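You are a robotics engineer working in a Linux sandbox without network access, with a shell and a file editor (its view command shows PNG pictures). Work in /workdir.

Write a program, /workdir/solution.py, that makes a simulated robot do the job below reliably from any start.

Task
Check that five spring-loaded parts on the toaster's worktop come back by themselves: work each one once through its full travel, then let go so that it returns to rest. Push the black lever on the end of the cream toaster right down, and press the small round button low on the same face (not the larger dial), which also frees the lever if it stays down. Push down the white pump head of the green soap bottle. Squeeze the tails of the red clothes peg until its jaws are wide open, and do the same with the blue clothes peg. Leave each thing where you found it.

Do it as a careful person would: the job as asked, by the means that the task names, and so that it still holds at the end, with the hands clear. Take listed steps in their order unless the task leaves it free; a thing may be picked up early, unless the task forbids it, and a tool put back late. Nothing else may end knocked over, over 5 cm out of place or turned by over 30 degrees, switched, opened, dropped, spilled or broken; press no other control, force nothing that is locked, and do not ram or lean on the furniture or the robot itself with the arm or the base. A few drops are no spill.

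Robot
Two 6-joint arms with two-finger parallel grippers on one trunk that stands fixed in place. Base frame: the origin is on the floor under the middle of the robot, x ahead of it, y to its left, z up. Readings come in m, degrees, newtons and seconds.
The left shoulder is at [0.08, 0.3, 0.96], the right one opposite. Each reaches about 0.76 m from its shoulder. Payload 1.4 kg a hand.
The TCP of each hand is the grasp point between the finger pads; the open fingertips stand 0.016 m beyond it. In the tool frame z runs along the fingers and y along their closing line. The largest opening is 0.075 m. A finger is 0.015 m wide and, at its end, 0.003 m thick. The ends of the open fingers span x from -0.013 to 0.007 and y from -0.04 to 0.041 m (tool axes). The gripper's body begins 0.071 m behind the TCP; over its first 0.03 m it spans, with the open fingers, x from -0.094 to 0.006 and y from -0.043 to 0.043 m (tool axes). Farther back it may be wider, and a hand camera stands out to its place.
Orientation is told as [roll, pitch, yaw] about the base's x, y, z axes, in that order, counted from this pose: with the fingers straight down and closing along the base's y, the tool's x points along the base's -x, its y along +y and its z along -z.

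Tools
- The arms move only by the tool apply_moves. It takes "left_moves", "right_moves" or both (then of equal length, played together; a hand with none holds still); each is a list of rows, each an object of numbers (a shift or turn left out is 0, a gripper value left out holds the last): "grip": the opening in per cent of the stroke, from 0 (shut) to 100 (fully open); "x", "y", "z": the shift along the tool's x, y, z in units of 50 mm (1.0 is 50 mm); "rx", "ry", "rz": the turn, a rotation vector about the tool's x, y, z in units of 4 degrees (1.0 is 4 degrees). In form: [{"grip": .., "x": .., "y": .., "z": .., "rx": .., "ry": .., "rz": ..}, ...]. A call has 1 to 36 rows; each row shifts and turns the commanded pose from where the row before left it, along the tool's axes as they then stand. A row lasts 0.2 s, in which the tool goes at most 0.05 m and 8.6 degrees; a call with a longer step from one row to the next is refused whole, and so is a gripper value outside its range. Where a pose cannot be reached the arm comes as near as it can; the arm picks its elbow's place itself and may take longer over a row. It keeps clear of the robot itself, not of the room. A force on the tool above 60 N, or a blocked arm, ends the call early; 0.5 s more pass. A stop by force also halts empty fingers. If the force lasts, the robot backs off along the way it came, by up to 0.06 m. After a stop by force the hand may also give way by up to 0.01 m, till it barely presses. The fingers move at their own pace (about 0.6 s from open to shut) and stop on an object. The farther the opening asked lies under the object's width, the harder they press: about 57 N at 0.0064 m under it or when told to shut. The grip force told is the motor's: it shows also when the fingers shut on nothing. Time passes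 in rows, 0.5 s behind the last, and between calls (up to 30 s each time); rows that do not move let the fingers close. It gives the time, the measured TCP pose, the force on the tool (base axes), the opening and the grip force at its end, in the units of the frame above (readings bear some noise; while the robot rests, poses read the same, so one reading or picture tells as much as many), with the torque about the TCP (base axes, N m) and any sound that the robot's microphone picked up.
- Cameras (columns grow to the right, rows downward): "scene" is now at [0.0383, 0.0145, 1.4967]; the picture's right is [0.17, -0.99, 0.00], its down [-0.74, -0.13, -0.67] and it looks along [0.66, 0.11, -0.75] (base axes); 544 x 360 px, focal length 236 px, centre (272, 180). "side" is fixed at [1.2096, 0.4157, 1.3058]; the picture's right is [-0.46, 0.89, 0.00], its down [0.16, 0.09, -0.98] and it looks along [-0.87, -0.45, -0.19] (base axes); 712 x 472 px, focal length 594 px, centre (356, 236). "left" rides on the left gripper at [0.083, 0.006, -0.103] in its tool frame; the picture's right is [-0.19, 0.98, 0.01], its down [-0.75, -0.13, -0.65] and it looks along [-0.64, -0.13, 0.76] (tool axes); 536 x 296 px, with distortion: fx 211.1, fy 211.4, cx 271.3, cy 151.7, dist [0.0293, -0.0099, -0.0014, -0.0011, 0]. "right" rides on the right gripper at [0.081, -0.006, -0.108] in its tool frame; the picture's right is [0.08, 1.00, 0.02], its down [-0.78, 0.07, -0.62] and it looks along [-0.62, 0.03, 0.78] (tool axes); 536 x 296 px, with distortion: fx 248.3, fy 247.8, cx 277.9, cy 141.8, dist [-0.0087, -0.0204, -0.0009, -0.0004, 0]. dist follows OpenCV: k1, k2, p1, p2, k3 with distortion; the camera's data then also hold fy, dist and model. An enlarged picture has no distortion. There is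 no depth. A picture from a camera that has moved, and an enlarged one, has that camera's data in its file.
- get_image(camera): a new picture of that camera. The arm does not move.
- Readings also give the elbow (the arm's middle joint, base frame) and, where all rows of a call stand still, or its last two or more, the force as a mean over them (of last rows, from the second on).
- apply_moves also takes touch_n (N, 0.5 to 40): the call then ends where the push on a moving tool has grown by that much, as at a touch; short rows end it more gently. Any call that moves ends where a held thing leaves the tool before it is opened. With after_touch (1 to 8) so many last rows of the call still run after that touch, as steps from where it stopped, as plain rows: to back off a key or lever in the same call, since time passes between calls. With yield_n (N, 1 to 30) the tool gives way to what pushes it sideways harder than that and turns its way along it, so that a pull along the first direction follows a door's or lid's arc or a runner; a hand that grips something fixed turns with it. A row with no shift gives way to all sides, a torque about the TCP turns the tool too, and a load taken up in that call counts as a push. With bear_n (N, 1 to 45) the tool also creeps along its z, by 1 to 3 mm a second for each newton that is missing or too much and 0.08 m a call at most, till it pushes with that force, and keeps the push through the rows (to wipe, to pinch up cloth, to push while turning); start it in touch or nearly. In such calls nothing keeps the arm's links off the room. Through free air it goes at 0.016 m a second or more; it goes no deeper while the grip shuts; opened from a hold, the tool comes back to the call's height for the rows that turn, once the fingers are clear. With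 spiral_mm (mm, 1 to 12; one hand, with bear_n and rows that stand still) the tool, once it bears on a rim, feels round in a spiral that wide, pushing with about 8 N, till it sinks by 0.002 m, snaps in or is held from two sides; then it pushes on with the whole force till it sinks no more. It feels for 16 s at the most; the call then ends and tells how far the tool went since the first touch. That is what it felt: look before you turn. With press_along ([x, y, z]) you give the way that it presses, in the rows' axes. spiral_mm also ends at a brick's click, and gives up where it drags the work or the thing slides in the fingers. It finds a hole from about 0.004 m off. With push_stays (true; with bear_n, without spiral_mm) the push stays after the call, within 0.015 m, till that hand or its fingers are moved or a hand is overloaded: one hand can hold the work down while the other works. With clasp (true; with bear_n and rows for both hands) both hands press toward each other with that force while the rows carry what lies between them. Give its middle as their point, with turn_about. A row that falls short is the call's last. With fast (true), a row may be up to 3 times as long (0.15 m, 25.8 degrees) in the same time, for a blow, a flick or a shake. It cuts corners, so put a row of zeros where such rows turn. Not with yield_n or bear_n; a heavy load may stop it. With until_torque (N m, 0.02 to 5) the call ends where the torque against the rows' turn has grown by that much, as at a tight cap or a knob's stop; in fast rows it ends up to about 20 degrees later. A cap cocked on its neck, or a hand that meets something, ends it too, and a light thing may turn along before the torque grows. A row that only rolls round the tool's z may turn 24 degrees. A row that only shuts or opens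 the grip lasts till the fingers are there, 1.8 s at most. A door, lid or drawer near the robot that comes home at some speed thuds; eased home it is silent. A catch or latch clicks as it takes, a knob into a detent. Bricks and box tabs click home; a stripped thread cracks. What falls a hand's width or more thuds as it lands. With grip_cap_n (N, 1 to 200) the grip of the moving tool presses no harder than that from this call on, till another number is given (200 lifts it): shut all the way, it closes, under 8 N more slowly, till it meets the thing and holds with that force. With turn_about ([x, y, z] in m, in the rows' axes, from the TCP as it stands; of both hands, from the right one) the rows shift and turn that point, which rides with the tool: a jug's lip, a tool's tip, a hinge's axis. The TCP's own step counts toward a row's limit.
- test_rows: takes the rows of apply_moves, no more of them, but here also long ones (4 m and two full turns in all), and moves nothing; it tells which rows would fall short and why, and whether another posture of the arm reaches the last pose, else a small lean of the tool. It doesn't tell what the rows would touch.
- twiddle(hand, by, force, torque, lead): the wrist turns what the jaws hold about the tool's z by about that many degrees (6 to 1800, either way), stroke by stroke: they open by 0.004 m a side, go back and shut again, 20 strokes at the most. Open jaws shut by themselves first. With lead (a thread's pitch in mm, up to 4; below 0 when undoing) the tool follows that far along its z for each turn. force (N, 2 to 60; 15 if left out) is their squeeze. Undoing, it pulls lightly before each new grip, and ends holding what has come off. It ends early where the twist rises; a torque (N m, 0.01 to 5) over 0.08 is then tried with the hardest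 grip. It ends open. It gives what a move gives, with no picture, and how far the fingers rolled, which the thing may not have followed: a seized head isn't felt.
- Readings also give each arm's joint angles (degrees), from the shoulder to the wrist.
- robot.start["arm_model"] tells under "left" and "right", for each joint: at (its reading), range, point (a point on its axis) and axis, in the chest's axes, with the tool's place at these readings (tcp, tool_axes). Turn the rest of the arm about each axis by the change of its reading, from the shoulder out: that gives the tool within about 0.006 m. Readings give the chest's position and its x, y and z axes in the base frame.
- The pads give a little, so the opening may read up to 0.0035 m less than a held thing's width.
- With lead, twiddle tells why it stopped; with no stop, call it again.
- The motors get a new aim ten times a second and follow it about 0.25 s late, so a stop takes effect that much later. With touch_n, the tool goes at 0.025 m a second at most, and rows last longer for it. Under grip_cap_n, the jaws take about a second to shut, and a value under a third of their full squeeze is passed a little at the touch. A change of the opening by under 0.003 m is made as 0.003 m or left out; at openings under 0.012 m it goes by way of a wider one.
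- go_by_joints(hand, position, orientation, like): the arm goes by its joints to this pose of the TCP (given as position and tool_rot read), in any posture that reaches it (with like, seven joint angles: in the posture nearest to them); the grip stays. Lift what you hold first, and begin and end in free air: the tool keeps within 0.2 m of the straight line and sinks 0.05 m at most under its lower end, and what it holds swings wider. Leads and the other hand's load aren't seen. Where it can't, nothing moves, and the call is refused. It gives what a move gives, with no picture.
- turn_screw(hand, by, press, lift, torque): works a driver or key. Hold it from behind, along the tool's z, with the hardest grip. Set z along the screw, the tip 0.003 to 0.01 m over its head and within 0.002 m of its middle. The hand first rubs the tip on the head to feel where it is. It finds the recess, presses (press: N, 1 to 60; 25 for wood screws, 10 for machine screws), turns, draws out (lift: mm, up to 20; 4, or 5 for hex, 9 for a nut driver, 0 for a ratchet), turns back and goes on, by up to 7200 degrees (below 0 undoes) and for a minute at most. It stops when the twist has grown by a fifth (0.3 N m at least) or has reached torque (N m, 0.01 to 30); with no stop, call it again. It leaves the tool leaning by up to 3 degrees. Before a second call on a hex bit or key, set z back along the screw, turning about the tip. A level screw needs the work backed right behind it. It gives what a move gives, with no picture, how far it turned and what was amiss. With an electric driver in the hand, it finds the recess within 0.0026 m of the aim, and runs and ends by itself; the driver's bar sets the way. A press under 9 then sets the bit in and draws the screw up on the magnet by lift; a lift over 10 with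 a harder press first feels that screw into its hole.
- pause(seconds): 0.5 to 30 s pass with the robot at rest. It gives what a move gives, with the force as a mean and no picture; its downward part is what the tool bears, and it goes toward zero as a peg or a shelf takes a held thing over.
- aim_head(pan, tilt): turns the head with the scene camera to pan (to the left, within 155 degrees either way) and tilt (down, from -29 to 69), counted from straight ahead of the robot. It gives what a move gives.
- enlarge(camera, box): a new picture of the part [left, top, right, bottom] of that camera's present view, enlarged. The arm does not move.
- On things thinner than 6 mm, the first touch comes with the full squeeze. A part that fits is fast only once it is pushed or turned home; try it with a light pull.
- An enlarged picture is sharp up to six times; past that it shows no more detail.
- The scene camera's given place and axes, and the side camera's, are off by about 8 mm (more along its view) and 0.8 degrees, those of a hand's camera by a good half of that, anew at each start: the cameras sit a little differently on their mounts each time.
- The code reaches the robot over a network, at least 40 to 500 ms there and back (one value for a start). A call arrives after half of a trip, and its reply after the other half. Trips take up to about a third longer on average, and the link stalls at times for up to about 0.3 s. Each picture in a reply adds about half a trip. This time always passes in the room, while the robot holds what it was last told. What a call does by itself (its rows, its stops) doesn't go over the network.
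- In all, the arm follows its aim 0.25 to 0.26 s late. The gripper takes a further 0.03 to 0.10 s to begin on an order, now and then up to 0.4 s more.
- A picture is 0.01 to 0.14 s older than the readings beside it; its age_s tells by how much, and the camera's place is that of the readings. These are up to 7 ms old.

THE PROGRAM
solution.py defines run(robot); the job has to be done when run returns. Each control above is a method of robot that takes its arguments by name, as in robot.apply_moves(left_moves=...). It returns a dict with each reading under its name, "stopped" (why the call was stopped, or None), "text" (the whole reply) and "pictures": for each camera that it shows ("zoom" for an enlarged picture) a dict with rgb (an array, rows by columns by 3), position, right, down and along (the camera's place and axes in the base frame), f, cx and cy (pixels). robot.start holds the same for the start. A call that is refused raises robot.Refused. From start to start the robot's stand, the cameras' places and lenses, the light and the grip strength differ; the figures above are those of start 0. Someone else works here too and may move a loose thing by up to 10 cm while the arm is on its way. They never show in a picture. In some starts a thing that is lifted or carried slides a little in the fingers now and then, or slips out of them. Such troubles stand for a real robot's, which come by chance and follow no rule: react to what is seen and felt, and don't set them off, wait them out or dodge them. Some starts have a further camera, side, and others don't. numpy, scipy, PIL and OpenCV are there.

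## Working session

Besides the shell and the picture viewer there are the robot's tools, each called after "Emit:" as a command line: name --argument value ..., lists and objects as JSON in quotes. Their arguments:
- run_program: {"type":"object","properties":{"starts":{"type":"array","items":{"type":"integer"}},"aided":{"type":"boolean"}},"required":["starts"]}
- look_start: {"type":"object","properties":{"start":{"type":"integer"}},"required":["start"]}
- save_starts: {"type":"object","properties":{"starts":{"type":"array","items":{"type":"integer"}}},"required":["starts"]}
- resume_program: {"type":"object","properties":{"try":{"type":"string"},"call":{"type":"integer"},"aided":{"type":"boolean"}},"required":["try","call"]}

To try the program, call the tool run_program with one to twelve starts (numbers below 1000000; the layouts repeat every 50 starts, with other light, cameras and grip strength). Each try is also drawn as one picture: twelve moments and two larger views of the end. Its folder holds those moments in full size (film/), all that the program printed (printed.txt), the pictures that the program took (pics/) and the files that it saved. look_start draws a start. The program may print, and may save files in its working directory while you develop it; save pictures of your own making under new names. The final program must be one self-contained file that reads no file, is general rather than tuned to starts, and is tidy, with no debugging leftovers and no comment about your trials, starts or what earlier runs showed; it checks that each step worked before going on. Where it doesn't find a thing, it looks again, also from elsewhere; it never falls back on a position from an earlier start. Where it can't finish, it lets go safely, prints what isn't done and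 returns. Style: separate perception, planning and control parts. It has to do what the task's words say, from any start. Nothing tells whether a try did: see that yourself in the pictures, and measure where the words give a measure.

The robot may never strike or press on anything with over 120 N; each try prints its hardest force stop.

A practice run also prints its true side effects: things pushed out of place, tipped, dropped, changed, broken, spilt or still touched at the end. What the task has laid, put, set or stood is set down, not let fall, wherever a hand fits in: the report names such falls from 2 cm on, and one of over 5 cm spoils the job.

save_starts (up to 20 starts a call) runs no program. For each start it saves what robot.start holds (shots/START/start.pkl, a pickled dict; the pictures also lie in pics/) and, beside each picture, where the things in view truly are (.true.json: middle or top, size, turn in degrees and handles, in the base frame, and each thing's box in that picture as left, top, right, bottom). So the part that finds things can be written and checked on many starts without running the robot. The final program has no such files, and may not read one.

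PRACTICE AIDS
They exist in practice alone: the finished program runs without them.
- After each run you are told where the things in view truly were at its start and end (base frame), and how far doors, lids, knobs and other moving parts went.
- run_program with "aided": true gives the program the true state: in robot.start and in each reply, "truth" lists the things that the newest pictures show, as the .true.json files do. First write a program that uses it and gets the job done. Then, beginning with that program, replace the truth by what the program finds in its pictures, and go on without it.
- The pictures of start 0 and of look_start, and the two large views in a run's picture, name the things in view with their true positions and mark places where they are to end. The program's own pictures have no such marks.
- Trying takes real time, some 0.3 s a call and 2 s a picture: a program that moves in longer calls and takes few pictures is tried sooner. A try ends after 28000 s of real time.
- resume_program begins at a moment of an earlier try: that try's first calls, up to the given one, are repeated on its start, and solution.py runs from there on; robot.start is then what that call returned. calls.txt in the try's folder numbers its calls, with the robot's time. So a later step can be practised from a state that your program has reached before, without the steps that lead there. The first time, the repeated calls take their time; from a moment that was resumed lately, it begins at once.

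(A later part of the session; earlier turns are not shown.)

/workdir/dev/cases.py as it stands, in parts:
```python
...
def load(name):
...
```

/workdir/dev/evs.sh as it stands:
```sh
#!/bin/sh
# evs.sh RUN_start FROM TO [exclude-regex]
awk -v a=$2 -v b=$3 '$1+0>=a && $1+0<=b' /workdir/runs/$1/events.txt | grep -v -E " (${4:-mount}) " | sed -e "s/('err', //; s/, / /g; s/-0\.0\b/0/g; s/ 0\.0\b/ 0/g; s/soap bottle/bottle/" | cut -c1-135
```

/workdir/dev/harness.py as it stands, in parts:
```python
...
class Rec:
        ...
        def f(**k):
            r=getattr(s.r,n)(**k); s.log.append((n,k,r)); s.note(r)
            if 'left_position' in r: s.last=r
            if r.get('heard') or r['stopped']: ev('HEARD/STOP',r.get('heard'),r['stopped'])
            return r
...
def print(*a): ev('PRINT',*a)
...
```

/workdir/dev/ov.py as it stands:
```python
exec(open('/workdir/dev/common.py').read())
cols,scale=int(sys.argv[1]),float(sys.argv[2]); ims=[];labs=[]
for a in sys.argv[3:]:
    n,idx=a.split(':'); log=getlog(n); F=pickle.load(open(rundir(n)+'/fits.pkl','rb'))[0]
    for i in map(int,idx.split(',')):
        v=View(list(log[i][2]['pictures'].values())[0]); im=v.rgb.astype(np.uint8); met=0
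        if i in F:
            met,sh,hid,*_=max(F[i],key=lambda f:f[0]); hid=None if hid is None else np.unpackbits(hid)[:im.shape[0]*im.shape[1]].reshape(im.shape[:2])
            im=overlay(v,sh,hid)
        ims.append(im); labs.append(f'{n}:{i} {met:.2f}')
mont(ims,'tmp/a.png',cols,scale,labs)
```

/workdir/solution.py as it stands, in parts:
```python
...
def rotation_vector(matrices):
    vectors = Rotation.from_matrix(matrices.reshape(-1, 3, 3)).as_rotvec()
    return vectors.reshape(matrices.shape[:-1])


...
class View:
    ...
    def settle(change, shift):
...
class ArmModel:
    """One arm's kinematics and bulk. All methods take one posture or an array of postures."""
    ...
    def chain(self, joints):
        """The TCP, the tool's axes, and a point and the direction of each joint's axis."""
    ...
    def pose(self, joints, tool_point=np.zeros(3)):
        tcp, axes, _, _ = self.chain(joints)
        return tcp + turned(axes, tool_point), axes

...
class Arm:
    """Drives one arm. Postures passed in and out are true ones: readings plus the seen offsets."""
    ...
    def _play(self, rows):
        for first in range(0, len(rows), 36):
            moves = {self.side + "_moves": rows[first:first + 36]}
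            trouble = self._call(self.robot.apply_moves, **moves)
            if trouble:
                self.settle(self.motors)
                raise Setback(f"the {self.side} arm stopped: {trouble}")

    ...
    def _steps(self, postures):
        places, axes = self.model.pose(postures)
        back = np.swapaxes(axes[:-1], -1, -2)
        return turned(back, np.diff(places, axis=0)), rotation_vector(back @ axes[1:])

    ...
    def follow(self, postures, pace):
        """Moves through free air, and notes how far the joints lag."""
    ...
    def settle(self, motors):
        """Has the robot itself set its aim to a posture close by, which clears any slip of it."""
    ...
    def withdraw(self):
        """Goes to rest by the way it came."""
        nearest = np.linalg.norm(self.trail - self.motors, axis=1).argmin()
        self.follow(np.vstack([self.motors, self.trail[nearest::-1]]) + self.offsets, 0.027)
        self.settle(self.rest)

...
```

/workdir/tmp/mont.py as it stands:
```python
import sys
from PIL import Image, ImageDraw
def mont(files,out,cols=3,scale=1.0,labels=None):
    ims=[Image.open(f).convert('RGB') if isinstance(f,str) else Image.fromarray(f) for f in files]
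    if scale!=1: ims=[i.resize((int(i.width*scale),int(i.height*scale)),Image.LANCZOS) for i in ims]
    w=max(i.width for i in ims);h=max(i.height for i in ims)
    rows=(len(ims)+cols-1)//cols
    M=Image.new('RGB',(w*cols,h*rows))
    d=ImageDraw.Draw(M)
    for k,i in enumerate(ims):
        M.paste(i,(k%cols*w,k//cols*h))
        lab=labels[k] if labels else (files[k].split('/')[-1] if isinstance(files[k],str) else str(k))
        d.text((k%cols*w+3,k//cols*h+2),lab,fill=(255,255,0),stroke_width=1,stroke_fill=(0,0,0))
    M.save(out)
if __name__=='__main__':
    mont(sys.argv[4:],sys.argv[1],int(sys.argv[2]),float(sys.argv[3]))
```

```bash
cd /workdir && cat > dev/drv.py <<'E'
import pickle,glob,sys,numpy as np
np.set_printoptions(precision=2,suppress=True,linewidth=200,sign=' ',floatmode='fixed')
DEG=np.pi/180
F,D,L=pickle.load(open('runs/'+sys.argv[1]+'/fits.pkl','rb'))
lo,hi=int(sys.argv[2]),int(sys.argv[3])
for side in('left','right'):
    S=[x for x in D if x[1]==side]
    for a,b in zip(S,S[1:]):
        if lo<=b[0]<=hi: print(b[0],side[0],b[2],'mv',((b[4]-a[4])/DEG)[:5],'lag',((b[3]-b[4])/DEG)[:5],'est',(b[5][:,1]/DEG),(b[5][:,2]/DEG))
E
python3 dev/drv.py 019_start0 63 82; python3 dev/drv.py 019_start10 143 158
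```

```text
65 l 0.027 mv [ 37.40  54.90 -19.80 -67.90 -19.70] lag [ 0.12  0.83 -0.52 -0.54 -0.61] est [-0.56  0.70] [-0.70  0.51]
67 l 0.006 mv [  0.20  21.40 -30.10   5.00   1.20] lag [ 0.23  0.82 -0.54  0.61  0.56] est [-0.56  0.74] [-0.70  0.51]
69 l 0.006 mv [  0.60   5.50 -10.00   4.10   0.70] lag [ 0.17  1.31 -1.39  0.72  0.47] est [-0.56  0.76] [-0.65  0.51]
71 l 0.006 mv [-0.50  1.40 -2.60  1.10  0.30] lag [ 0.02  0.88 -0.38 -0.08  0.18] est [-0.56  0.93] [-0.87  0.51]
73 l 0.006 mv [ 0.00 -0.10  1.30 -1.70  0.20] lag [-0.42  0.56 -1.32  0.90 -0.06] est [-0.56  0.91] [-0.73  0.51]
75 l 0.006 mv [ 0.00  0.00  0.00  0.40  0.10] lag [-0.27 -0.05 -1.29  1.01 -0.12] est [-0.56  0.91] [-0.73 -0.04]
77 l 0.005 mv [ 0.00  2.30 -5.20  1.50  0.80] lag [ 0.24  1.30 -1.13  0.99  0.27] est [-0.56  0.91] [-0.73 -0.04]
78 l 0.005 mv [ 0.30  0.80 -0.50 -0.20  0.50] lag [ 0.30  0.73 -0.69 -0.60  0.37] est [-0.56  0.91] [-0.73 -0.04]
79 l 0.005 mv [ 0.10  0.20 -0.30 -0.10  0.60] lag [ 0.36  0.30  0.01 -2.00  0.44] est [-0.56  0.91] [-0.73 -0.04]
80 l 0.005 mv [ 0.10  0.00  1.60 -1.60  0.10] lag [ 0.41  0.18 -1.42 -1.24  0.16] est [-0.56  0.91] [-0.73 -0.04]
81 l 0.005 mv [ 0.00  0.00 -0.40  0.60  0.40] lag [ 0.44  0.17 -1.77 -1.77 -0.22] est [-0.56  0.91] [-0.73 -0.04]
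82 l 0.005 mv [ 0.00  0.00  0.00  0.10 -0.40] lag [ 0.01 -0.43 -1.64 -0.26 -0.66] est [-0.56  0.91] [-0.73 -0.04]
144 l 0.006 mv [-7.50 13.60 -4.20 -6.00  0.80] lag [-0.16  1.26 -2.43  1.49  0.31] est [-0.68  0.96] [-0.34  0.49]
147 l 0.006 mv [ 1.90 -5.30 11.70 -8.60  6.30] lag [ 0.23 -1.03  1.19 -0.93  0.66] est [-0.68  1.05] [-0.34  0.49]
149 l 0.006 mv [-0.30  2.50 -2.70 -1.10  0.10] lag [-0.02  0.61 -0.15  0.12  0.04] est [-0.79  1.05] [-0.34  0.70]
152 l 0.006 mv [ -2.20  -0.50  -5.20   9.60 -10.20] lag [-0.15 -1.24  0.64 -0.38 -0.25] est [-0.79  0.92] [-0.28  0.70]
155 l 0.006 mv [ 1.30 -3.10  7.90 -7.10  5.20] lag [ 0.17 -0.67  0.04  0.03  0.50] est [-0.92  0.92] [-0.01  0.70]
158 l 0.006 mv [ 0.90 -0.30  0.80 -0.30  2.40] lag [ 0.17 -0.76  0.11 -0.08  0.60] est [-0.85  0.92] [-0.01  0.50]
```

```bash
cd /workdir && ls dev; cat > dev/slip.py <<'E'
import pickle,glob,sys,numpy as np
np.set_printoptions(precision=2,suppress=True,linewidth=200)
DEG=np.pi/180
R=[]
for d in sorted(sum([glob.glob('runs/%s_*'%a) for a in sys.argv[1:]],[])):
    F,D,L=pickle.load(open(d+'/fits.pkl','rb'))
    for side in('left','right'):
        S=[x for x in D if x[1]==side]
        for a,b in zip(S,S[1:]):
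            if b[2] in(0.006,0.012,0.027):
                R.append(np.r_[b[4][2],(b[4]-a[4])[1:4],(b[3]-b[4])[1:4],b[2]*DEG]/DEG)
R=np.array(R)
for lo,hi in((30,40),(40,50),(50,60),(60,75),(75,90),(90,140)):
    m=(R[:,0]>=lo)&(R[:,0]<hi)&(R[:,7]<0.02)
    def st(k,c): return '%5.2f±%.2f(%d)'%(R[k,c].mean(),R[k,c].std(),k.sum()) if k.any() else '-'
    print(lo,hi,'elbow -',st(m&(R[:,2]<-.3),5),'+',st(m&(R[:,2]>.3),5),' shoulder -',st(m&(R[:,1]<-.3),4),'+',st(m&(R[:,1]>.3),4),' wrist -',st(m&(R[:,3]<-.3),6),'+',st(m&(R[:,3]>.3),6))
E
python3 dev/slip.py 015 019
```

```text
build.sh
cases.py
collect.py
common.py
drv.py
e1.py
e2.py
e3.py
ed.py
evs.sh
explib.py
fingers.py
fingers2.py
fittest.py
handtest.py
harness.py
headtest.py
kin.py
lagfit.py
mounttest.py
moved.py
ov.py
plantest.py
refine2.py
reft.py
reft2.py
replay.py
res.py
sum.sh
surveytest.py
travtest.py
x1.py
xlib.py
30 40 elbow - -0.45±0.91(30) + -0.18±1.04(12)  shoulder - -0.87±0.45(13) +  0.86±0.44(28)  wrist - -0.15±0.83(13) +  0.23±0.60(32)
40 50 elbow - -0.77±0.72(20) +  0.34±0.56(31)  shoulder - -0.86±0.38(27) +  0.84±0.29(23)  wrist - -0.37±0.42(32) +  0.46±0.63(20)
50 60 elbow - -0.82±0.29(5) +  0.15±0.58(17)  shoulder - -0.89±0.31(12) +  0.99±0.22(5)  wrist - -0.30±0.70(12) +  0.51±0.61(10)
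60 75 elbow - -0.48±0.36(29) +  0.29±0.37(31)  shoulder - -0.93±0.22(29) +  0.61±0.31(26)  wrist - -0.21±0.56(34) +  0.30±0.38(26)
75 90 elbow - -0.50±0.13(12) +  0.30±0.27(18)  shoulder - -0.88±0.16(17) +  0.69±0.09(12)  wrist - -0.29±0.38(16) +  0.31±0.26(13)
90 140 elbow - -0.51±0.24(16) +  0.47±0.31(23)  shoulder - -0.85±0.18(22) +  0.57±0.23(16)  wrist - -0.29±0.54(21) +  0.05±0.72(17)
```

```bash
cd /workdir && cat > dev/slip2.py <<'E'
import pickle,sys,numpy as np
sys.path.insert(0,'/workdir')
from solution import *
import builtins; print=builtins.print
np.set_printoptions(precision=2,suppress=True,linewidth=200,sign=' ',floatmode='fixed')
d='runs/'+sys.argv[1]
F,D,L=pickle.load(open(d+'/fits.pkl','rb')); log=pickle.load(open(d+'/log.pkl','rb'))
lo,hi=int(sys.argv[2]),int(sys.argv[3])
for side in('left','right'):
    M=ArmModel(log[0][2],side)
    S=[x for x in D if x[1]==side]
    for a,b in zip(S,S[1:]):
        if lo<=b[0]<=hi:
            c,k,r=log[b[0]]
            tcp,ax,P,H=M.chain(b[4]); f=-np.array(r[side+'_ft_force']); t=-np.array(r[side+'_wrist_torque'])
            tau=np.cross(H,tcp-P)@f+H@t; tl=tau/M.STIFFNESS
            p1,a1=M.pose(b[3]); p2,a2=M.pose(b[4]+tl); p0,a0=M.pose(a[3])
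            print(b[0],len(k[side+'_moves']),'mv',((b[4]-a[4])/DEG)[1:4],'lag',((b[3]-b[4])/DEG)[1:4],'true',(tl/DEG)[1:4],'slip mm',((p2-p1)*1e3).round(1).tolist(),'deg',(rotation_vector(a2@a1.T)/DEG).round(1).tolist())
E
python3 dev/slip2.py 019_start0 63 82; python3 dev/slip2.py 019_start10 143 158
```

```text
Traceback (most recent call last):
  File "/workdir/dev/slip2.py", line 10, in <module>
    M=ArmModel(log[0][2],side)
  File "/workdir/solution.py", line 526, in __init__
    self.wide_view = View(start["pictures"][side])
                     ~~~~^^^^^^^^^^^^^^^^^^^^^^^^^
  File "/workdir/solution.py", line 1280, in g
    finally: after(s,r,*a,**k)
             ~~~~~^^^^^^^^^^^^
  File "/workdir/solution.py", line 1283, in <lambda>
    wrap(View,'__init__',lambda s,r,p:setattr(s,'idx',len(REC.log)-1))
                                                          ^^^
NameError: name 'REC' is not defined. Did you mean: 'Rec'?
Traceback (most recent call last):
  File "/workdir/dev/slip2.py", line 10, in <module>
    M=ArmModel(log[0][2],side)
  File "/workdir/solution.py", line 526, in __init__
    self.wide_view = View(start["pictures"][side])
                     ~~~~^^^^^^^^^^^^^^^^^^^^^^^^^
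  File "/workdir/solution.py", line 1280, in g
    finally: after(s,r,*a,**k)
             ~~~~~^^^^^^^^^^^^
  File "/workdir/solution.py", line 1283, in <lambda>
    wrap(View,'__init__',lambda s,r,p:setattr(s,'idx',len(REC.log)-1))
                                                          ^^^
NameError: name 'REC' is not defined. Did you mean: 'Rec'?
```

```bash
cd /workdir && cat dev/common.py | head -20; sed -i 's/^from solution import \*/import glob; exec("".join(open(f).read() for f in sorted(glob.glob("src\/*.py"))))/' dev/slip2.py; python3 dev/slip2.py 019_start0 63 82; python3 dev/slip2.py 019_start10 143 158
```

```text
import sys,glob,pickle,json
sys.path.insert(0,'/workdir/tmp')
from mont import mont
exec(compile(''.join(open(f).read() for f in sorted(glob.glob('/workdir/src/*.py'))),'solution.py','exec'))
np.set_printoptions(precision=3,suppress=True,linewidth=200)
def getlog(n): return pickle.load(open(rundir(n)+'/log.pkl','rb'))
def overlay(view,shapes,hidden=None,img=None):
    im=np.ascontiguousarray((view.rgb if img is None else img).astype(np.uint8))
    if not isinstance(shapes[0],list): shapes=[shapes]
    z=np.zeros(im.shape[:2],np.uint8)
    b,n,_,_=match_outline([z.astype(np.float32)]*len(shapes),shapes,z if hidden is None else hidden,3)
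    for u,v in np.round(b@np.vstack(sum(shapes,[]))).astype(int): im[v,u]=(0,255,255)
    if hidden is not None: cv2.drawContours(im,cv2.findContours(hidden,cv2.RETR_LIST,cv2.CHAIN_APPROX_NONE)[0],-1,(255,0,255),1)
    return im
def raxes(r,s): return Rotation.from_euler('xyz',r[s+'_tool_rot'],degrees=True).as_matrix()@FINGERS_DOWN
def shot_truth(i):
    T={}
    for f in glob.glob(f'/workdir/shots/{i}/pics/*.true.json'):
        for t in json.load(open(f))['things']: T[(t['name'],tuple(t['centre']))]=t
    return list(T.values())
65 22 mv [ 54.90 -19.80 -67.90] lag [ 0.83 -0.52 -0.54] true [ 0.31 -0.49 -2.70] slip mm [9.7, 3.0, 11.6] deg [-0.7, -2.6, 2.5]
67 15 mv [ 21.40 -30.10   5.00] lag [ 0.82 -0.54  0.61] true [ 0.12 -0.82 -4.87] slip mm [20.7, 7.4, 29.9] deg [-2.8, -5.6, 4.6]
69 4 mv [  5.50 -10.00   4.10] lag [ 1.31 -1.39  0.72] true [-0.43 -0.90 -5.18] slip mm [15.6, 4.4, 38.7] deg [-3.5, -5.9, 3.5]
71 3 mv [ 1.40 -2.60  1.10] lag [ 0.88 -0.38 -0.08] true [ 0.14 -0.51 -4.05] slip mm [22.0, 12.7, 23.3] deg [-1.6, -4.5, 5.4]
73 3 mv [-0.10  1.30 -1.70] lag [ 0.56 -1.32  0.90] true [ 0.17  0.87  5.68] slip mm [-28.8, -9.5, -26.9] deg [2.5, 5.8, -5.6]
75 3 mv [ 0.00  0.00  0.40] lag [-0.05 -1.29  1.01] true [-0.03 -0.02 -0.00] slip mm [-2.8, -3.1, -6.9] deg [0.2, 0.2, -0.3]
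77 4 mv [ 2.30 -5.20  1.50] lag [ 1.30 -1.13  0.99] true [ 0.84  0.34  0.36] slip mm [1.7, 2.8, -4.4] deg [0.6, -0.0, 0.9]
78 3 mv [ 0.80 -0.50 -0.20] lag [ 0.73 -0.69 -0.60] true [ 0.01 -0.43 -3.58] slip mm [11.2, 5.6, 17.5] deg [-1.4, -3.1, 2.7]
79 3 mv [ 0.20 -0.30 -0.10] lag [ 0.30  0.01 -2.00] true [ 1.01  0.50  0.90] slip mm [-10.2, -3.9, -23.4] deg [2.2, 3.3, -1.5]
80 2 mv [ 0.00  1.60 -1.60] lag [ 0.18 -1.42 -1.24] true [-0.07  0.14  1.04] slip mm [-11.3, -2.3, -17.2] deg [1.5, 3.2, -2.3]
81 3 mv [ 0.00 -0.40  0.60] lag [ 0.17 -1.77 -1.77] true [-0.48 -0.90 -5.63] slip mm [11.7, 5.4, 15.5] deg [-1.8, -3.0, 3.4]
82 3 mv [ 0.00  0.00  0.10] lag [-0.43 -1.64 -0.26] true [-0.75 -0.59 -2.66] slip mm [8.0, 5.7, 4.1] deg [-0.7, -1.5, 1.8]
144 21 mv [13.60 -4.20 -6.00] lag [ 1.26 -2.43  1.49] true [ 0.14  0.45  4.25] slip mm [-15.1, 14.3, -4.9] deg [3.3, 4.0, 0.2]
147 8 mv [-5.30 11.70 -8.60] lag [-1.03  1.19 -0.93] true [ 0.66  1.13  7.41] slip mm [-24.2, 25.0, -18.8] deg [5.7, 8.8, 0.9]
149 5 mv [ 2.50 -2.70 -1.10] lag [ 0.61 -0.15  0.12] true [-0.16 -0.19 -1.07] slip mm [4.7, -0.3, 9.0] deg [-0.9, -2.1, 0.6]
152 12 mv [-0.50 -5.20  9.60] lag [-1.24  0.64 -0.38] true [-0.13 -0.21 -1.45] slip mm [5.2, -4.5, -4.5] deg [-0.4, -0.6, -0.3]
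155 8 mv [-3.10  7.90 -7.10] lag [-0.67  0.04  0.03] true [ 0.36  0.86  6.59] slip mm [-23.0, 19.3, -17.3] deg [4.8, 7.6, 0.2]
158 4 mv [-0.30  0.80 -0.30] lag [-0.76  0.11 -0.08] true [ 0.25  0.94  7.79] slip mm [-25.4, 26.9, -15.8] deg [6.4, 8.5, 0.7]
```

```bash
cd /workdir && cat > dev/e4.py <<'E'

def run(robot):
    np.set_printoptions(precision=1,suppress=True,linewidth=250,sign=' ',floatmode='fixed')
    a=Arm(robot,'right'); a.withdraw()
    q=a.rest.copy(); q[0]=-0.5; q[1]=40*DEG; q[2]=38*DEG
    a.follow(np.array([a.motors,q]),0.027); print(a.model.pose(a.motors)[0],a.motors/DEG)
    a.settle(q)
    def series(name,dq,n):
        out=[]
        for i in range(n):
            s,t=a._steps(np.array([a.aim,a.aim+dq*DEG])); a.aim=a.aim+dq*DEG
            a._play([dict(zip(("x","y","z","rx","ry","rz"),map(float,np.r_[s[0]/0.05,t[0]/4/DEG]))),{}])
            out.append((a.aim-a.motors)/DEG)
        print(name); print(np.array(out).T[1:4])
    series('radial out',np.array([0,.1,-.2,.1,0,0]),20)
    series('radial in',-np.array([0,.1,-.2,.1,0,0]),20)
    series('shoulder+',np.array([0,.25,0,0,0,0]),20)
    series('shoulder-',np.array([0,-.5,0,0,0,0]),10)
    series('wrist+',np.array([0,0,0,.3,0,0]),20)
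    series('zero',np.zeros(6),6)
    series('wrist-',np.array([0,0,0,-1.,0,0]),10)
E
cat src/*.py dev/e4.py > solution.py
```

```text
(no output)
```

Emit:
run_program --starts '[0]' --aided true

```text
start 0: the program ran to its end; ended at 132 s after 110 calls; force stops 0; side effects: none; picture: runs/020_start0/film.png
truly, at the start (base frame, m): toaster lever middle [0.712, -0.245, 1.036], slid to -0.0 (shut 0.0, open 0.076); toaster cancel button middle [0.664, -0.146, 0.948], slid to -0.0 (shut 0.0, open 0.002); washing-up liquid pump head middle [0.675, 0.133, 1.074], slid to -0.0 (shut 0.0, open 0.016); seventh clothes peg jaw middle [0.559, -0.022, 0.915], turned to -0.0 degrees (shut 0.0, open 16.0); ninth clothes peg jaw middle [0.537, -0.092, 0.915], turned to -0.0 degrees (shut 0.0, open 16.0); toaster browning dial middle [0.617, -0.184, 0.948], turned to 100.0 degrees (shut 0.0, open 250.0); clothes peg middle [0.544, -0.088, 0.915], turned 39.0 degrees; washing-up liquid pump middle [0.68, 0.15, 0.978], turned -18.0 degrees; clothes peg middle [0.568, -0.02, 0.915], turned 20.0 degrees; toaster middle [0.732, -0.269, 1.005], turned -138.0 degrees
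truly, at the end (base frame, m): toaster lever middle [0.712, -0.245, 1.036], slid to -0.0 (shut 0.0, open 0.076); toaster cancel button middle [0.664, -0.146, 0.948], slid to -0.0 (shut 0.0, open 0.002); washing-up liquid pump head middle [0.675, 0.133, 1.074], slid to -0.0 (shut 0.0, open 0.016); seventh clothes peg jaw middle [0.559, -0.022, 0.915], turned to -0.0 degrees (shut 0.0, open 16.0); ninth clothes peg jaw middle [0.537, -0.092, 0.915], turned to -0.0 degrees (shut 0.0, open 16.0); hood isolator switch middle [0.746, -0.495, 1.206], turned to 0.0 degrees (shut 0.0, open 50.0); fridge isolator switch middle [0.776, -0.468, 1.206], turned to 0.0 degrees (shut 0.0, open 50.0); oven isolator switch middle [0.806, -0.442, 1.206], turned to 0.0 degrees (shut 0.0, open 50.0); washing-up liquid pump middle [0.68, 0.15, 0.978], turned -18.0 degrees; dishwasher isolator switch middle [0.836, -0.415, 1.206], turned to 0.0 degrees (shut 0.0, open 50.0); toaster middle [0.732, -0.269, 1.005], turned -138.0 degrees; clothes peg middle [0.568, -0.02, 0.915], turned 20.0 degrees; toaster browning dial middle [0.617, -0.184, 0.948], turned to 100.0 degrees (shut 0.0, open 250.0); clothes peg middle [0.544, -0.088, 0.915], turned 39.0 degrees
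truly, parts that move: toaster lever slides from 0 (shut) to 76 (open) mm: -0 at the start, -0 to -0 on the way, -0 at the end; toaster cancel button slides from 0 (shut) to 2 (open) mm: -0 at the start, -0 to -0 on the way, -0 at the end; washing-up liquid pump head slides from 0 (shut) to 16 (open) mm: -0 at the start, -0 to -0 on the way, -0 at the end; seventh clothes peg jaw turns from 0 (shut) to 16 (open) degrees: -0 at the start, -0 to -0 on the way, -0 at the end; ninth clothes peg jaw turns from 0 (shut) to 16 (open) degrees: -0 at the start, -0 to -0 on the way, -0 at the end; toaster browning dial turns from 0 (shut) to 250 (open) degrees: 100 at the start, 100 to 100 on the way, 100 at the end; hood isolator switch turns from 0 (shut) to 50 (open) degrees: 0 at the start, 0 to 0 on the way, 0 at the end; fridge isolator switch turns from 0 (shut) to 50 (open) degrees: 0 at the start, 0 to 0 on the way, 0 at the end
[ 0.5 -0.6  1.1] [-28.6  39.7  38.2  61.5  90.1  -0.1]
radial out
[[ 0.4  0.5  0.3  0.0  0.1  0.2  0.3  0.4  0.2  0.3  0.4  0.5  0.6  0.3  0.2 -0.2 -0.1  0.0  0.1 -0.4]
 [-0.3 -0.5  0.2  0.7  0.5  0.3  0.1 -0.1  0.5  0.3  0.1 -0.1 -0.3  0.4  0.7  1.5  1.3  1.1  0.9  1.8]
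 [-0.1  0.0 -0.1 -0.3 -0.2 -0.1  0.0  0.1 -0.2 -0.1  0.0  0.1  0.2 -0.3 -0.4 -0.8 -0.6 -0.5 -0.4 -0.9]]
radial in
[[-0.5 -0.6 -0.7 -0.8 -0.8 -0.9 -1.0 -1.1 -1.0 -1.1 -0.9 -1.0 -1.1 -1.2 -1.3 -1.4 -1.3 -1.4 -1.5 -1.6]
 [ 2.0  1.9  2.1  2.3  1.5  1.7  1.8  1.6  0.7  0.9  0.4  0.6  0.8  1.0  1.2  1.4  1.1  1.3  1.5  1.7]
 [-1.0 -1.0 -1.1 -1.2 -1.0 -1.1 -1.2 -1.1 -0.7 -0.8 -0.6 -0.7 -0.8 -0.9 -1.0 -1.1 -1.0 -1.1 -1.2 -1.3]]
shoulder+
[[-0.5 -0.1  0.1 -0.1  0.2  0.6  0.7  1.0  1.2  1.4  0.9  1.1  1.0  1.3  1.4  1.5  0.9  1.3  1.5  1.8]
 [-0.4 -0.5 -1.3  0.6 -1.0 -2.1 -2.1 -1.8 -1.8 -1.8 -1.0 -1.3 -1.1 -1.7 -1.7 -2.0 -1.2 -1.3 -1.8 -2.2]
 [ 0.0  0.0  0.7 -0.6  0.3  1.1  1.1  0.8  0.9  0.8  0.3  0.7  0.6  1.0  0.9  1.2  0.6  0.8  1.0  1.4]]
shoulder-
[[ 0.7  0.5 -0.1 -0.4 -0.5 -0.8 -0.4 -0.2 -0.3 -0.5]
 [-0.7 -2.0 -1.1 -1.0 -1.1 -0.5 -0.6 -1.3 -1.4 -0.9]
 [ 0.2  1.2  0.4  0.4  0.4  0.1  0.3  0.6  0.6  0.2]]
wrist+
[[-0.4  0.2  0.3  0.1  0.2  0.3  0.3  0.4  0.3  0.5  0.4  0.4  0.4  0.4  0.5  0.5  0.7  0.7  0.6  0.7]
 [-0.9 -1.7 -2.0 -0.4 -1.5 -1.6 -1.5 -1.8 -1.7 -2.4 -1.3 -1.6 -1.2 -1.7 -2.3 -1.5 -2.5 -1.8 -1.8 -2.1]
 [ 0.6  1.0  1.3  0.1  0.8  0.9  0.7  1.2  0.9  1.5  0.4  0.9  0.6  0.8  1.3  0.7  1.5  1.1  0.9  1.4]]
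zero
[[ 0.7  0.7  0.7  0.7  0.7  0.7]
 [-2.1 -2.1 -2.1 -2.1 -2.1 -2.1]
 [ 1.4  1.4  1.4  1.4  1.4  1.4]]
wrist-
[[ 0.9  0.9  0.7  0.9  0.8  0.8  0.8  0.7  0.6  0.5]
 [-2.3 -1.6 -1.2 -2.5 -2.5 -1.9 -2.0 -1.9 -1.3 -1.3]
 [ 1.5  0.6  0.2  1.2  0.7  0.5  0.3  0.8  0.5  0.2]]
```

```bash
cd /workdir && cat dev/plantest.py; cat tmp/p13.py; cat dev/res.py; cat dev/ed.py
```

```text
exec(open('/workdir/dev/common.py').read())
import time
class R0: pass
def hlr(R):
    z=R[:,2]; h=np.arctan2(z[1],z[0]); l=np.arccos(-z[2]); r=rotation_vector(hand_axes(h,l).T@R)[2]; return np.round(np.array([h,l,r])/DEG).astype(int)
PG=grid((0, 180), range(-25, 26, 5), range(-28, 45, 4),range(-20, 21, 4)).astype(int)
def setup(i):
    r=R0(); r.start=pickle.load(open(f'shots/{i}/start.pkl','rb')); J=Job(r); L=shot_truth(i); S=true_states(L)
    for t in J.worktop.things: t.state=S.get(t.name)
    J.worktop.height=S['toaster'][2]; return J,L
if __name__=='__main__':
  for i in map(int,sys.argv[2:]):
    J,L=setup(i); W=J.worktop; T=W.toaster; B=W.bottle
    C={'l':leaning_contact(T,T.SPOTS[0]),'b':poking_contact(T),'p':leaning_contact(B,B.SPOTS[0])}|{k:pinching_contact(p) for k,p in zip('ru',W.pegs) if p.state is not None}
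    for k,c in C.items():
        if k not in sys.argv[1]: continue
        T.state[5]=0.076*(k=='b'); t0=time.time()
        P=[(*best_approach(W,a.model,a.rest,c,[]),a) for a in J.arms]; cost,ap,q,a=min(P,key=lambda p:p[0])
        if not np.isfinite(cost): print(i,k,'NONE'); continue
        qe,_=a.model.solve(ap.place(-c.stroke),ap.axes,ap.tool_point,q)
        path=route(W,a.model,a.rest,q,c.gap)
        d=hlr(ap.axes) if k in 'lbp' else PG[np.abs(c.axes-ap.axes).sum((1,2)).argmin()]
        print(i,k,a.side[0],f'{cost:.1f}',d,np.round(qe/DEG).astype(int),'room',[int(1e3*x) for x in(W.clearance(a.model,qe,c.gap,c.thing),W.clearance(a.model,q,c.gap),W.clearance(a.model,path,c.gap).min())],'S',a.model.strength(qe,ap.tool_point,ap.direction()),f'{time.time()-t0:.1f}s')
exec(open('/workdir/dev/plantest.py').read().split("if __name__")[0])
src=open('/workdir/src/c_plan.py').read(); a=src.index('def pinching_contact'); b=src.index('def shortfall')
exec(src[a:b].replace('range(-15, 16, 5), range(-28, 45, 4)','range(-30, 31, 5), range(-40, 45, 4)').replace('range(-20, 21, 4)','range(-32, 33, 4)'))
G=grid((0,180),range(-30,31,5),range(-40,45,4),range(-32,33,4)).astype(int)
for i in map(int,sys.argv[1:]):
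  J,L=setup(i); W=J.worktop; P=W.pegs[0]; c=pinching_contact(P); e=Approach(c,slice(None))
  for a in J.arms:
    j,met=a.model.solve(e.place(),c.axes,c.tool_points,a.rest,margin=6*DEG)
    r=np.where(met,W.clearance(a.model,j,c.gap,P),-.099)
    print(i,a.side,met.sum(),'rows: tip 8..32; cols: askew 0,10,15,20,30')
    for tip in (8,12,16,20,24,32):
        o=[]
        for ask in (0,10,15,20,30):
            m=(abs(G[:,1])<=ask)&(abs(G[:,3])<=tip); k=np.where(m,r,-1).argmax(); o.append(f'{r[k]*1e3:.0f}'+(str(G[k].tolist()).replace(' ','') if r[k]>-.02 else ''))
        print('  ',tip,*o)

def restore(robot,d,idx):
    """Job as it stood right after the look at call idx of run d."""
    global REC
    log=pickle.load(open(f'/workdir/runs/{d}/log.pkl','rb')); F,D,L=pickle.load(open(f'/workdir/runs/{d}/fits.pkl','rb'))
    REC=Rec(robot); REC.start=log[0][2]; J=Job(REC)
    for a in J.arms:
        dd=[x for x in D if x[1]==a.side and x[0]<=idx][-1]; a._read([r for c,k,r in log[:idx+1] if 'left_position' in r][-1]); a.lags=dd[5]; a.aim=a.rest; a.raised=a.resting=a.mount_checked=True
        a.model.mount=([l[6] for l in L if l[1]==a.side]+[a.model.mount])[0]
    l=[l for l in L if l[0]==idx][0]; arm=[a for a in J.arms if a.side==l[1]][0]; arm.resting=False; arm.aim=[x for x in D if x[1]==arm.side and x[0]<=idx][-1][3]
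    S={}
    for c,k,r in log[:idx+1]: S.update(true_states(r.get('truth',[])))
    th=[t for t in J.worktop.things if t.name==l[2]][0]; x=F[idx][0][4]
    for t in J.worktop.things: t.state=S[t.name].copy(); t.state[:3]+=x[:3]-S[th.name][:3]
    J.worktop.height=J.worktop.toaster.state[2]
    th.state,arm.offsets=x[:6],x[6:]
    arm.approach=Approach(leaning_contact(th,th.SPOTS[0]),arm.model.pose(arm.joints)[1],l[10],np.array([0,0,.06]))
    return J,arm,th
def wrapped(f):
    def run(robot):
        try: f(robot)
        except Exception: ev(traceback.format_exc())
        pickle.dump(REC.log,open('log.pkl','wb')); pickle.dump((FITS,DRIVES,LOOKS),open('fits.pkl','wb')); open('events.txt','w').write('\n'.join(EV)+'\n')
    return run
def sub(f,a,b):
    f='/workdir/src/'+{'a':'a_shapes','b':'b_percept','c':'c_plan','d':'d_control','e':'e_job'}[f]+'.py' if len(f)==1 else f
    s=open(f).read(); assert s.count(a)==1,(f,s.count(a),a); open(f,'w').write(s.replace(a,b))
def between(f,a,b,new):
    f='/workdir/src/'+{'a':'a_shapes','b':'b_percept','c':'c_plan','d':'d_control','e':'e_job'}[f]+'.py' if len(f)==1 else f
    s=open(f).read(); i=s.index(a); j=s.index(b,i+1) if b else len(s); open(f,'w').write(s[:i]+new+s[j:])
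```

```bash
cd /workdir && (python3 dev/plantest.py bru 0 1 2 3 4 5 6 7 8 9 > tmp/o1 & python3 dev/plantest.py bru 10 11 12 13 14 15 16 17 18 19 > tmp/o2; wait); cat tmp/o1 tmp/o2 | sort -s -k2,2 | sed -e 's/  */ /g; s/\[ /[/g; s/ S .*//; s/, / /g'
```

```text
0 b l 1.2 [-40 70 -75] [31 68 38 4 82 72] room [21 60 60]
1 b l 0.7 [-40 70 -90] [30 67 43 0 80 86] room [23 51 51]
2 b l 0.8 [-50 70 -75] [33 47 80 -16 74 69] room [23 51 51]
3 b l 1.5 [-20 75 -75] [45 45 85 -24 114 82] room [19 48 48]
4 b l 1.0 [-50 65 -90] [32 39 89 -11 73 82] room [23 60 60]
5 b r 1.5 [-30 75 -75] [32 58 58 4 148 -49] room [21 55 53]
6 b l 0.6 [-50 70 -90] [32 58 59 -6 73 84] room [25 53 53]
7 b l 0.8 [-40 70 -90] [37 50 76 -16 87 89] room [24 59 59]
8 b l 1.4 [-40 70 -75] [34 65 45 0 84 73] room [20 52 52]
9 b l 1.4 [-30 70 -75] [29 43 86 -19 89 75] room [20 45 45]
10 b l 1.0 [-30 70 -75] [25 31 105 -26 85 73] room [21 47 47]
11 b r 1.2 [-10 75 -75] [40 39 98 -25 138 -58] room [19 52 52]
12 b l 1.0 [-40 70 -75] [25 39 91 -19 76 70] room [23 48 48]
13 b l 0.7 [-30 70 -90] [38 46 83 -19 97 93] room [21 54 54]
14 b l 1.1 [-20 75 -75] [35 49 83 -26 105 79] room [21 47 47]
15 b l 1.0 [-50 70 -75] [29 60 56 -5 70 68] room [24 53 53]
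16 b r 0.9 [-40 70 -60] [32 56 52 32 153 -13] room [21 52 52]
17 b l 1.1 [-40 70 -90] [37 43 88 -21 88 89] room [23 52 52]
18 b l 0.8 [-50 70 -75] [30 53 64 -7 71 68] room [22 59 59]
19 b l 1.0 [-40 70 -75] [29 43 86 -19 79 71] room [21 45 43]
0 r l 4.6 [0 0 44 8] [31 57 40 43 69 -35] room [17 60 60]
1 r l 10.2 [0 15 32 16] [26 52 46 47 82 -40] room [19 42 42]
2 r l 1.3 [0 0 24 0] [33 52 43 66 75 -37] room [32 58 58]
3 r r 1.7 [180 0 32 -4] [33 29 81 44 70 -43] room [34 54 54]
4 r l 1.2 [0 0 20 0] [38 48 46 68 81 -25] room [32 56 56]
5 r l 4.3 [0 0 44 4] [29 56 40 41 76 -21] room [15 46 46]
6 r l 1.6 [0 0 36 0] [36 53 43 54 111 32] room [30 58 58]
7 r l 4.0 [0 -5 28 8] [31 50 48 53 91 -14] room [22 58 58]
9 r l 2.0 [0 5 12 4] [29 50 44 74 84 -46] room [21 59 55]
10 r l 13.6 [0 10 40 12] [24 53 44 59 124 32] room [8 46 46]
11 r r 11.0 [0 -5 32 16] [40 47 58 41 98 40] room [12 54 54]
12 r l 1.3 [0 0 20 0] [26 43 54 68 76 -45] room [35 61 59]
13 r l 19.0 [0 25 44 12] [32 57 43 37 80 -27] room [8 46 46]
14 r l 4.0 [0 -5 16 12] [30 51 46 63 91 -34] room [23 48 48]
15 r l 1.9 [0 0 36 0] [30 54 43 54 67 -35] room [29 53 53]
16 r r 2.0 [180 -5 32 -4] [24 49 48 62 65 -55] room [23 59 53]
17 r r 0.6 [180 0 16 0] [38 45 54 70 80 -39] room [32 59 56]
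18 r l 1.5 [0 0 28 0] [31 50 44 58 96 12] room [33 61 61]
19 r l 2.7 [0 0 40 4] [28 55 42 47 110 19] room [21 56 49]
0 u r 3.0 [0 5 36 4] [27 53 42 69 123 69] room [31 49 49]
1 u r 1.2 [0 0 16 4] [21 47 49 76 105 79] room [29 46 46]
2 u r 0.4 [180 0 4 0] [29 26 85 67 86 -72] room [32 60 60]
3 u r 2.1 [0 0 36 0] [27 19 95 44 119 51] room [21 66 63]
4 u r 0.4 [0 0 8 0] [27 20 91 66 97 59] room [26 54 54]
5 u r 2.4 [180 -10 28 -4] [21 49 45 73 65 -70] room [24 50 50]
6 u r 0.4 [180 0 4 0] [26 29 78 70 86 -61] room [32 50 50]
7 u r 2.5 [0 0 40 -4] [23 14 108 24 112 22] room [26 54 53]
8 u r 1.3 [0 0 24 0] [20 40 64 71 113 76] room [25 48 48]
9 u r 1.3 [0 0 16 0] [28 37 67 62 98 30] room [26 57 57]
10 u l 0.8 [0 0 12 0] [31 38 63 67 94 19] room [33 59 53]
11 u l 1.3 [0 0 16 0] [37 50 46 68 87 -10] room [38 61 61]
12 u r 0.7 [0 0 16 0] [33 41 58 66 95 16] room [36 63 63]
13 u r 0.7 [0 0 20 0] [24 24 87 50 98 22] room [27 60 53]
14 u r 0.9 [0 0 12 0] [31 43 60 68 97 37] room [38 66 66]
15 u r 0.9 [180 0 -12 0] [32 36 75 67 102 -100] room [25 56 56]
16 u r 0.4 [180 0 8 0] [24 25 85 69 82 -86] room [38 50 50]
17 u r 0.8 [180 0 4 -4] [25 28 81 65 90 -45] room [24 62 62]
18 u l 1.9 [0 0 36 0] [39 47 53 45 81 -12] room [32 62 62]
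19 u r 0.9 [0 0 24 0] [34 49 48 61 99 20] room [34 61 61]
```

```bash
cd /workdir && sed -i "s/'range(-15, 16, 5), range(-28, 45, 4)'/'range(-25, 26, 5), range(-28, 45, 4)'/" tmp/p13.py && python3 tmp/p13.py 13 10 1 | grep -v -E "(-99 ){4}-99"; python3 dev/ov.py 3 0.6 19s13:141,145,166 
```

```text
13 left 256 rows: tip 8..32; cols: askew 0,10,15,20,30
   8 -99 -99 -99 -99 6[0,30,44,8]
   12 -99 -20 -12[0,15,44,12] -2[0,20,44,12] 17[0,30,44,12]
   16 -32 -20 -9[0,15,40,16] 1[0,20,40,16] 23[0,30,40,16]
   20 -32 -17[0,10,40,20] -7[0,15,40,20] 4[0,20,40,20] 25[0,30,40,20]
   24 -31 -12[0,10,36,24] -2[0,15,36,24] 9[0,20,36,24] 25[0,30,40,20]
   32 -15[0,0,24,32] 2[0,10,28,32] 12[0,15,28,32] 19[0,20,32,32] 25[0,30,40,20]
13 right 948 rows: tip 8..32; cols: askew 0,10,15,20,30
   8 -99 -78 -50 -36 -9[180,-30,36,-8]
   12 -99 -55 -41 -30 -2[180,-30,32,-12]
   16 -56 -36 -29 -18[180,-20,28,-16] 6[180,-30,28,-16]
   20 -20 -16[0,-5,-4,20] -16[0,-5,-4,20] -9[180,-20,24,-20] 15[180,-30,24,-20]
   24 -2[0,0,8,24] -2[0,0,8,24] -2[0,0,8,24] 4[0,20,20,24] 19[180,-30,24,-24]
   32 11[0,0,12,32] 16[0,10,24,32] 19[0,15,24,32] 22[0,20,28,32] 24[180,-30,24,-28]
10 left 1070 rows: tip 8..32; cols: askew 0,10,15,20,30
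   8 1[0,0,44,8] 6[0,10,36,8] 6[0,10,36,8] 6[0,10,36,8] 6[0,10,36,8]
   12 5[0,0,44,12] 10[0,10,44,12] 10[0,10,44,12] 10[0,10,44,12] 10[0,10,44,12]
   16 8[0,0,40,16] 11[0,5,44,16] 11[0,5,44,16] 11[0,5,44,16] 11[0,5,44,16]
   20 12[0,0,44,20] 12[0,0,44,20] 12[0,0,44,20] 12[0,0,44,20] 12[0,0,44,20]
   24 12[0,0,44,20] 13[0,-5,44,24] 13[0,-5,44,24] 13[0,-5,44,24] 13[0,-5,44,24]
   32 12[0,0,44,20] 14[0,-10,44,28] 14[0,-15,44,32] 14[0,-15,44,32] 14[0,-15,44,32]
10 right 0 rows: tip 8..32; cols: askew 0,10,15,20,30
1 left 811 rows: tip 8..32; cols: askew 0,10,15,20,30
   8 -22 2[0,10,36,8] 6[0,15,36,8] 11[0,20,36,8] 20[0,30,36,8]
   12 -19[0,0,36,12] 6[0,10,32,12] 16[0,15,32,12] 20[0,20,32,12] 25[0,30,32,12]
   16 -10[0,0,28,16] 11[0,10,28,16] 22[0,15,28,16] 27[0,20,28,16] 28[0,30,32,16]
   20 -5[0,0,24,20] 17[0,10,24,20] 25[0,15,28,20] 29[0,20,28,20] 29[0,20,28,20]
   24 3[0,0,20,24] 26[0,10,20,24] 28[0,15,24,24] 29[0,20,28,20] 29[0,20,28,20]
   32 25[0,0,12,32] 27[0,10,20,28] 28[0,15,24,24] 29[0,20,28,20] 29[0,20,28,20]
1 right 252 rows: tip 8..32; cols: askew 0,10,15,20,30
   8 -99 -99 -99 -99 13[180,-30,44,-8]
   12 -99 -99 -99 -99 17[180,-25,44,-12]
   16 -99 -99 16[180,-15,44,-16] 17[180,-20,44,-16] 27[180,-25,40,-16]
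   20 -99 17[180,-10,44,-20] 27[180,-15,40,-20] 28[180,-20,36,-20] 29[180,-25,36,-20]
   24 16[180,0,44,-24] 27[180,-10,36,-24] 27[180,-15,32,-24] 28[180,-20,36,-20] 29[180,-25,36,-20]
   32 25[180,0,28,-28] 27[180,-10,36,-24] 27[180,-15,32,-24] 28[180,-20,36,-20] 29[180,-25,36,-20]
```

View /workdir/tmp/a.png

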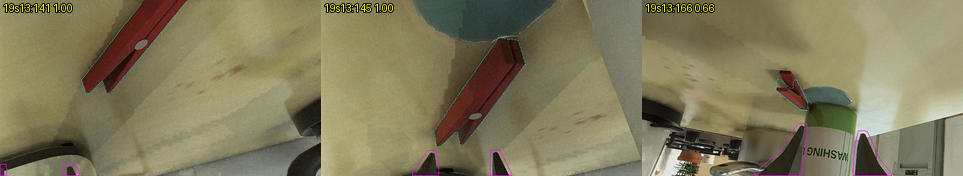

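```bash
cd /workdir && sh dev/evs.sh 019_start13 145 153 "mount|head|go"| cut -c1-110; echo; sh dev/evs.sh 019_start7 160 169 "mount|head|go"| cut -c1-110; echo;  sh dev/evs.sh 019_start10 171 179 "mount|head|go" | cut -c1-110; echo;  sh dev/evs.sh 019_start7 190 198 "mount|head|go" | cut -c1-110
```

```text
145 look red peg [1.0] [-1.4 4.7 3.3 0.7 -0.9 0]) off [-0.1 0.1 0.1 1.4 0.6 -2.4] rel [0.3 0.9 14.3] trav 0
146 bear 0 rel [-0.3 -1.1 2.9] F [8.7 -5.6 1.7] [0 0 0 0 0]
147 bear 0 rel [-0.2 -0.9 2.4] F [7.2 -4.4 1.8] [0 0 0 0 0]
148 bear 0 rel [-0.5 -1.2 2.2] F [5.4 -3.3 2.3] [0 0 0 0 0]
149 bear 0 rel [-0.7 -0.3 2.2] F [6.0 -3.7 5.1] [0 0 0 0 0]
150 bear 0 rel [-0.6 -0.8 0.6] F [-0.9 0.4 3.9] [0 0 0 0 0]
151 bear 0 rel [-0.5 -0.7 0.8] F [2.9 -1.7 8.0] [0 0 0 0 0]
152 bear 0 rel [-0.2 -0.1 1.9] F [-7.4 4.9 -1.6] [0 0 0 0 0]
153 HEARD/STOP thud None
153 grip left 0 42.3 rel [2.9 1.9 7.4] [0 0 0 0 0]
153 DID squeeze red peg None [('l' 0 0 [2.9 1.9 7.4])] [0 0 0 0 0]
153 PRINT red peg: the fingers shut to 0 mm not on the tails' ends

160 look red peg [0.84] [-2.5 4.8 1.1 -0.4 -0.6 0]) off [0.7 0.2 -0.2 0.8 2.0 -1.3] rel [2.4 -0.6 4.3] trav 0
162 look red peg [0.84] [-4.7 9.3 -1.3 -0.4 -0.6 0]) off [0.8 0.2 -0.2 2.0 3.2 -2.1] rel [-0.6 -0.4 13.3] trav
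163 bear 0 rel [-0.3 -0.4 7.8] F [11.2 -7.0 2.8] [0 0 0 0 0]
164 bear 0 rel [-1.0 -0.5 1.7] F [-0.9 -0.3 -0.8] [0 0 0 0 0]
165 bear 0 rel [1.6 -1.0 4.2] F [-5.6 3.7 -0.8] [0 0 0 0 0]
166 bear 0 rel [1.6 -0.9 0.3] F [2.1 -1.1 2.9] [0 0 0 0 0]
167 bear 0 rel [2.1 -0.8 0.4] F [2.8 -2.3 4.5] [0 0 0 0 0]
168 bear 0 rel [0.8 -1.0 5.4] F [-7.0 2.8 -1.9] [0 0 0 0 0]
169 HEARD/STOP thud None
169 grip left 0.008 54.1 rel [1.2 -0.9 5.5] [0 0 0 16.0 0]
169 DID squeeze red peg True [('l' 0 0.008 [1.2 -0.9 5.5])] [0 0 0 16.0 0]

172 look red peg [0.78] [1.0 -9.1 -7.2 -0.8 -1.3 0]) off [-0.1 -0.8 -0.3 1.7 -6.3 0.4] rel [-8.3 -3.2 11.9] tr
174 look red peg [0.82] [1.4 -6.0 -4.3 -0.5 -1.3 0]) off [0.1 -0.4 -0.2 0.9 -4.1 -0.8] rel [1.5 1.0 8.6] trav 
175 bear 0 rel [0.5 1.7 5.2] F [4.4 -2.5 0.5] [0 0 0 0 0]
176 bear 0 rel [0.2 0.6 5.2] F [0.5 -0.4 0.9] [0 0 0 0 0]
177 bear 0 rel [0.6 1.3 5.1] F [4.6 -1.8 5.1] [0 0 0 0 0]
178 bear 0 rel [-0.6 0.6 4.9] F [-3.8 1.9 -0.1] [0 0 0 0 0]
179 HEARD/STOP thud thud None
179 grip left 0.0065 52.2 rel [1.1 0.1 4.3] [0 0 0 16.0 0]
179 DID squeeze red peg True [('l' 0 0.0065 [1.1 0.1 4.3])] [0 0 0 16.0 0]

190 bear 0 rel [1.2 1.2 14.8] F [-3.2 -1.7 -1.5] [0 0 0 0 0]
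191 bear 0 rel [-0.1 -0.3 6.4] F [-4.8 -2.5 -2.2] [0 0 0 0 0]
192 bear 0 rel [1.2 0.4 6.7] F [0.4 0.4 1.2] [0 0 0 0 0]
193 bear 0 rel [1.8 0.7 4.0] F [0.4 0 1.2] [0 0 0 0 0]
194 bear 0 rel [0.8 0.2 -2.4] F [-1.3 -1.2 1.6] [0 0 0 0 0]
195 bear 0 rel [1.5 -0.3 -2.2] F [-1.5 -0.2 3.9] [0 0 0 0 0]
196 bear 0 rel [1.0 -0.1 -3.0] F [-0.3 0.5 6.6] [0 0 0 0 0]
197 bear 0 rel [-1.5 -1.2 -1.2] F [-1.8 -0.6 -1.9] [0 0 0 0 0]
198 HEARD/STOP thud None
198 grip right 0.009 53.7 rel [-0.8 -1.6 -1.0] [0 0 0 0 16.0]
198 DID squeeze blue peg True [('r' 0 0.009 [-0.8 -1.6 -1.0])] [0 0 0 0 16.0]
```

```bash
cd /workdir && grep -h -E "grip .*\[0.*(, [1-9][0-9.]*)(, -?0.0)?\]$" runs/0*/events.txt | sed -e 's/, / /g; s/-0\.0\b/0/g; s/ 0\.0\b/ 0/g' | cut -c1-100 | head -50; grep -l -E "overlap|OVERLAP" runs/*/solution.py | head -3; grep -h -n -E "TAIL -|overlap =" runs/015_start0/solution.py runs/01[0-4]*/solution.py | sort | uniq -c
```

```text
250 grip right 0.009 55.5 rel [0.3 0.9 -0.4] [0 0 0 0 16.0]
149 grip left 0.0086 53.4 rel [0.1 -2.6 -10.1] [0 0 0 16.0 0]
runs/007_start4/solution.py
runs/008_start0/solution.py
runs/008_start11/solution.py
      3 672:    spot = (peg.TAIL - overlap / peg.state[SCALE]) * X_AXIS
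      1 681:    spot = (peg.TAIL - overlap / peg.state[SCALE]) * X_AXIS
```

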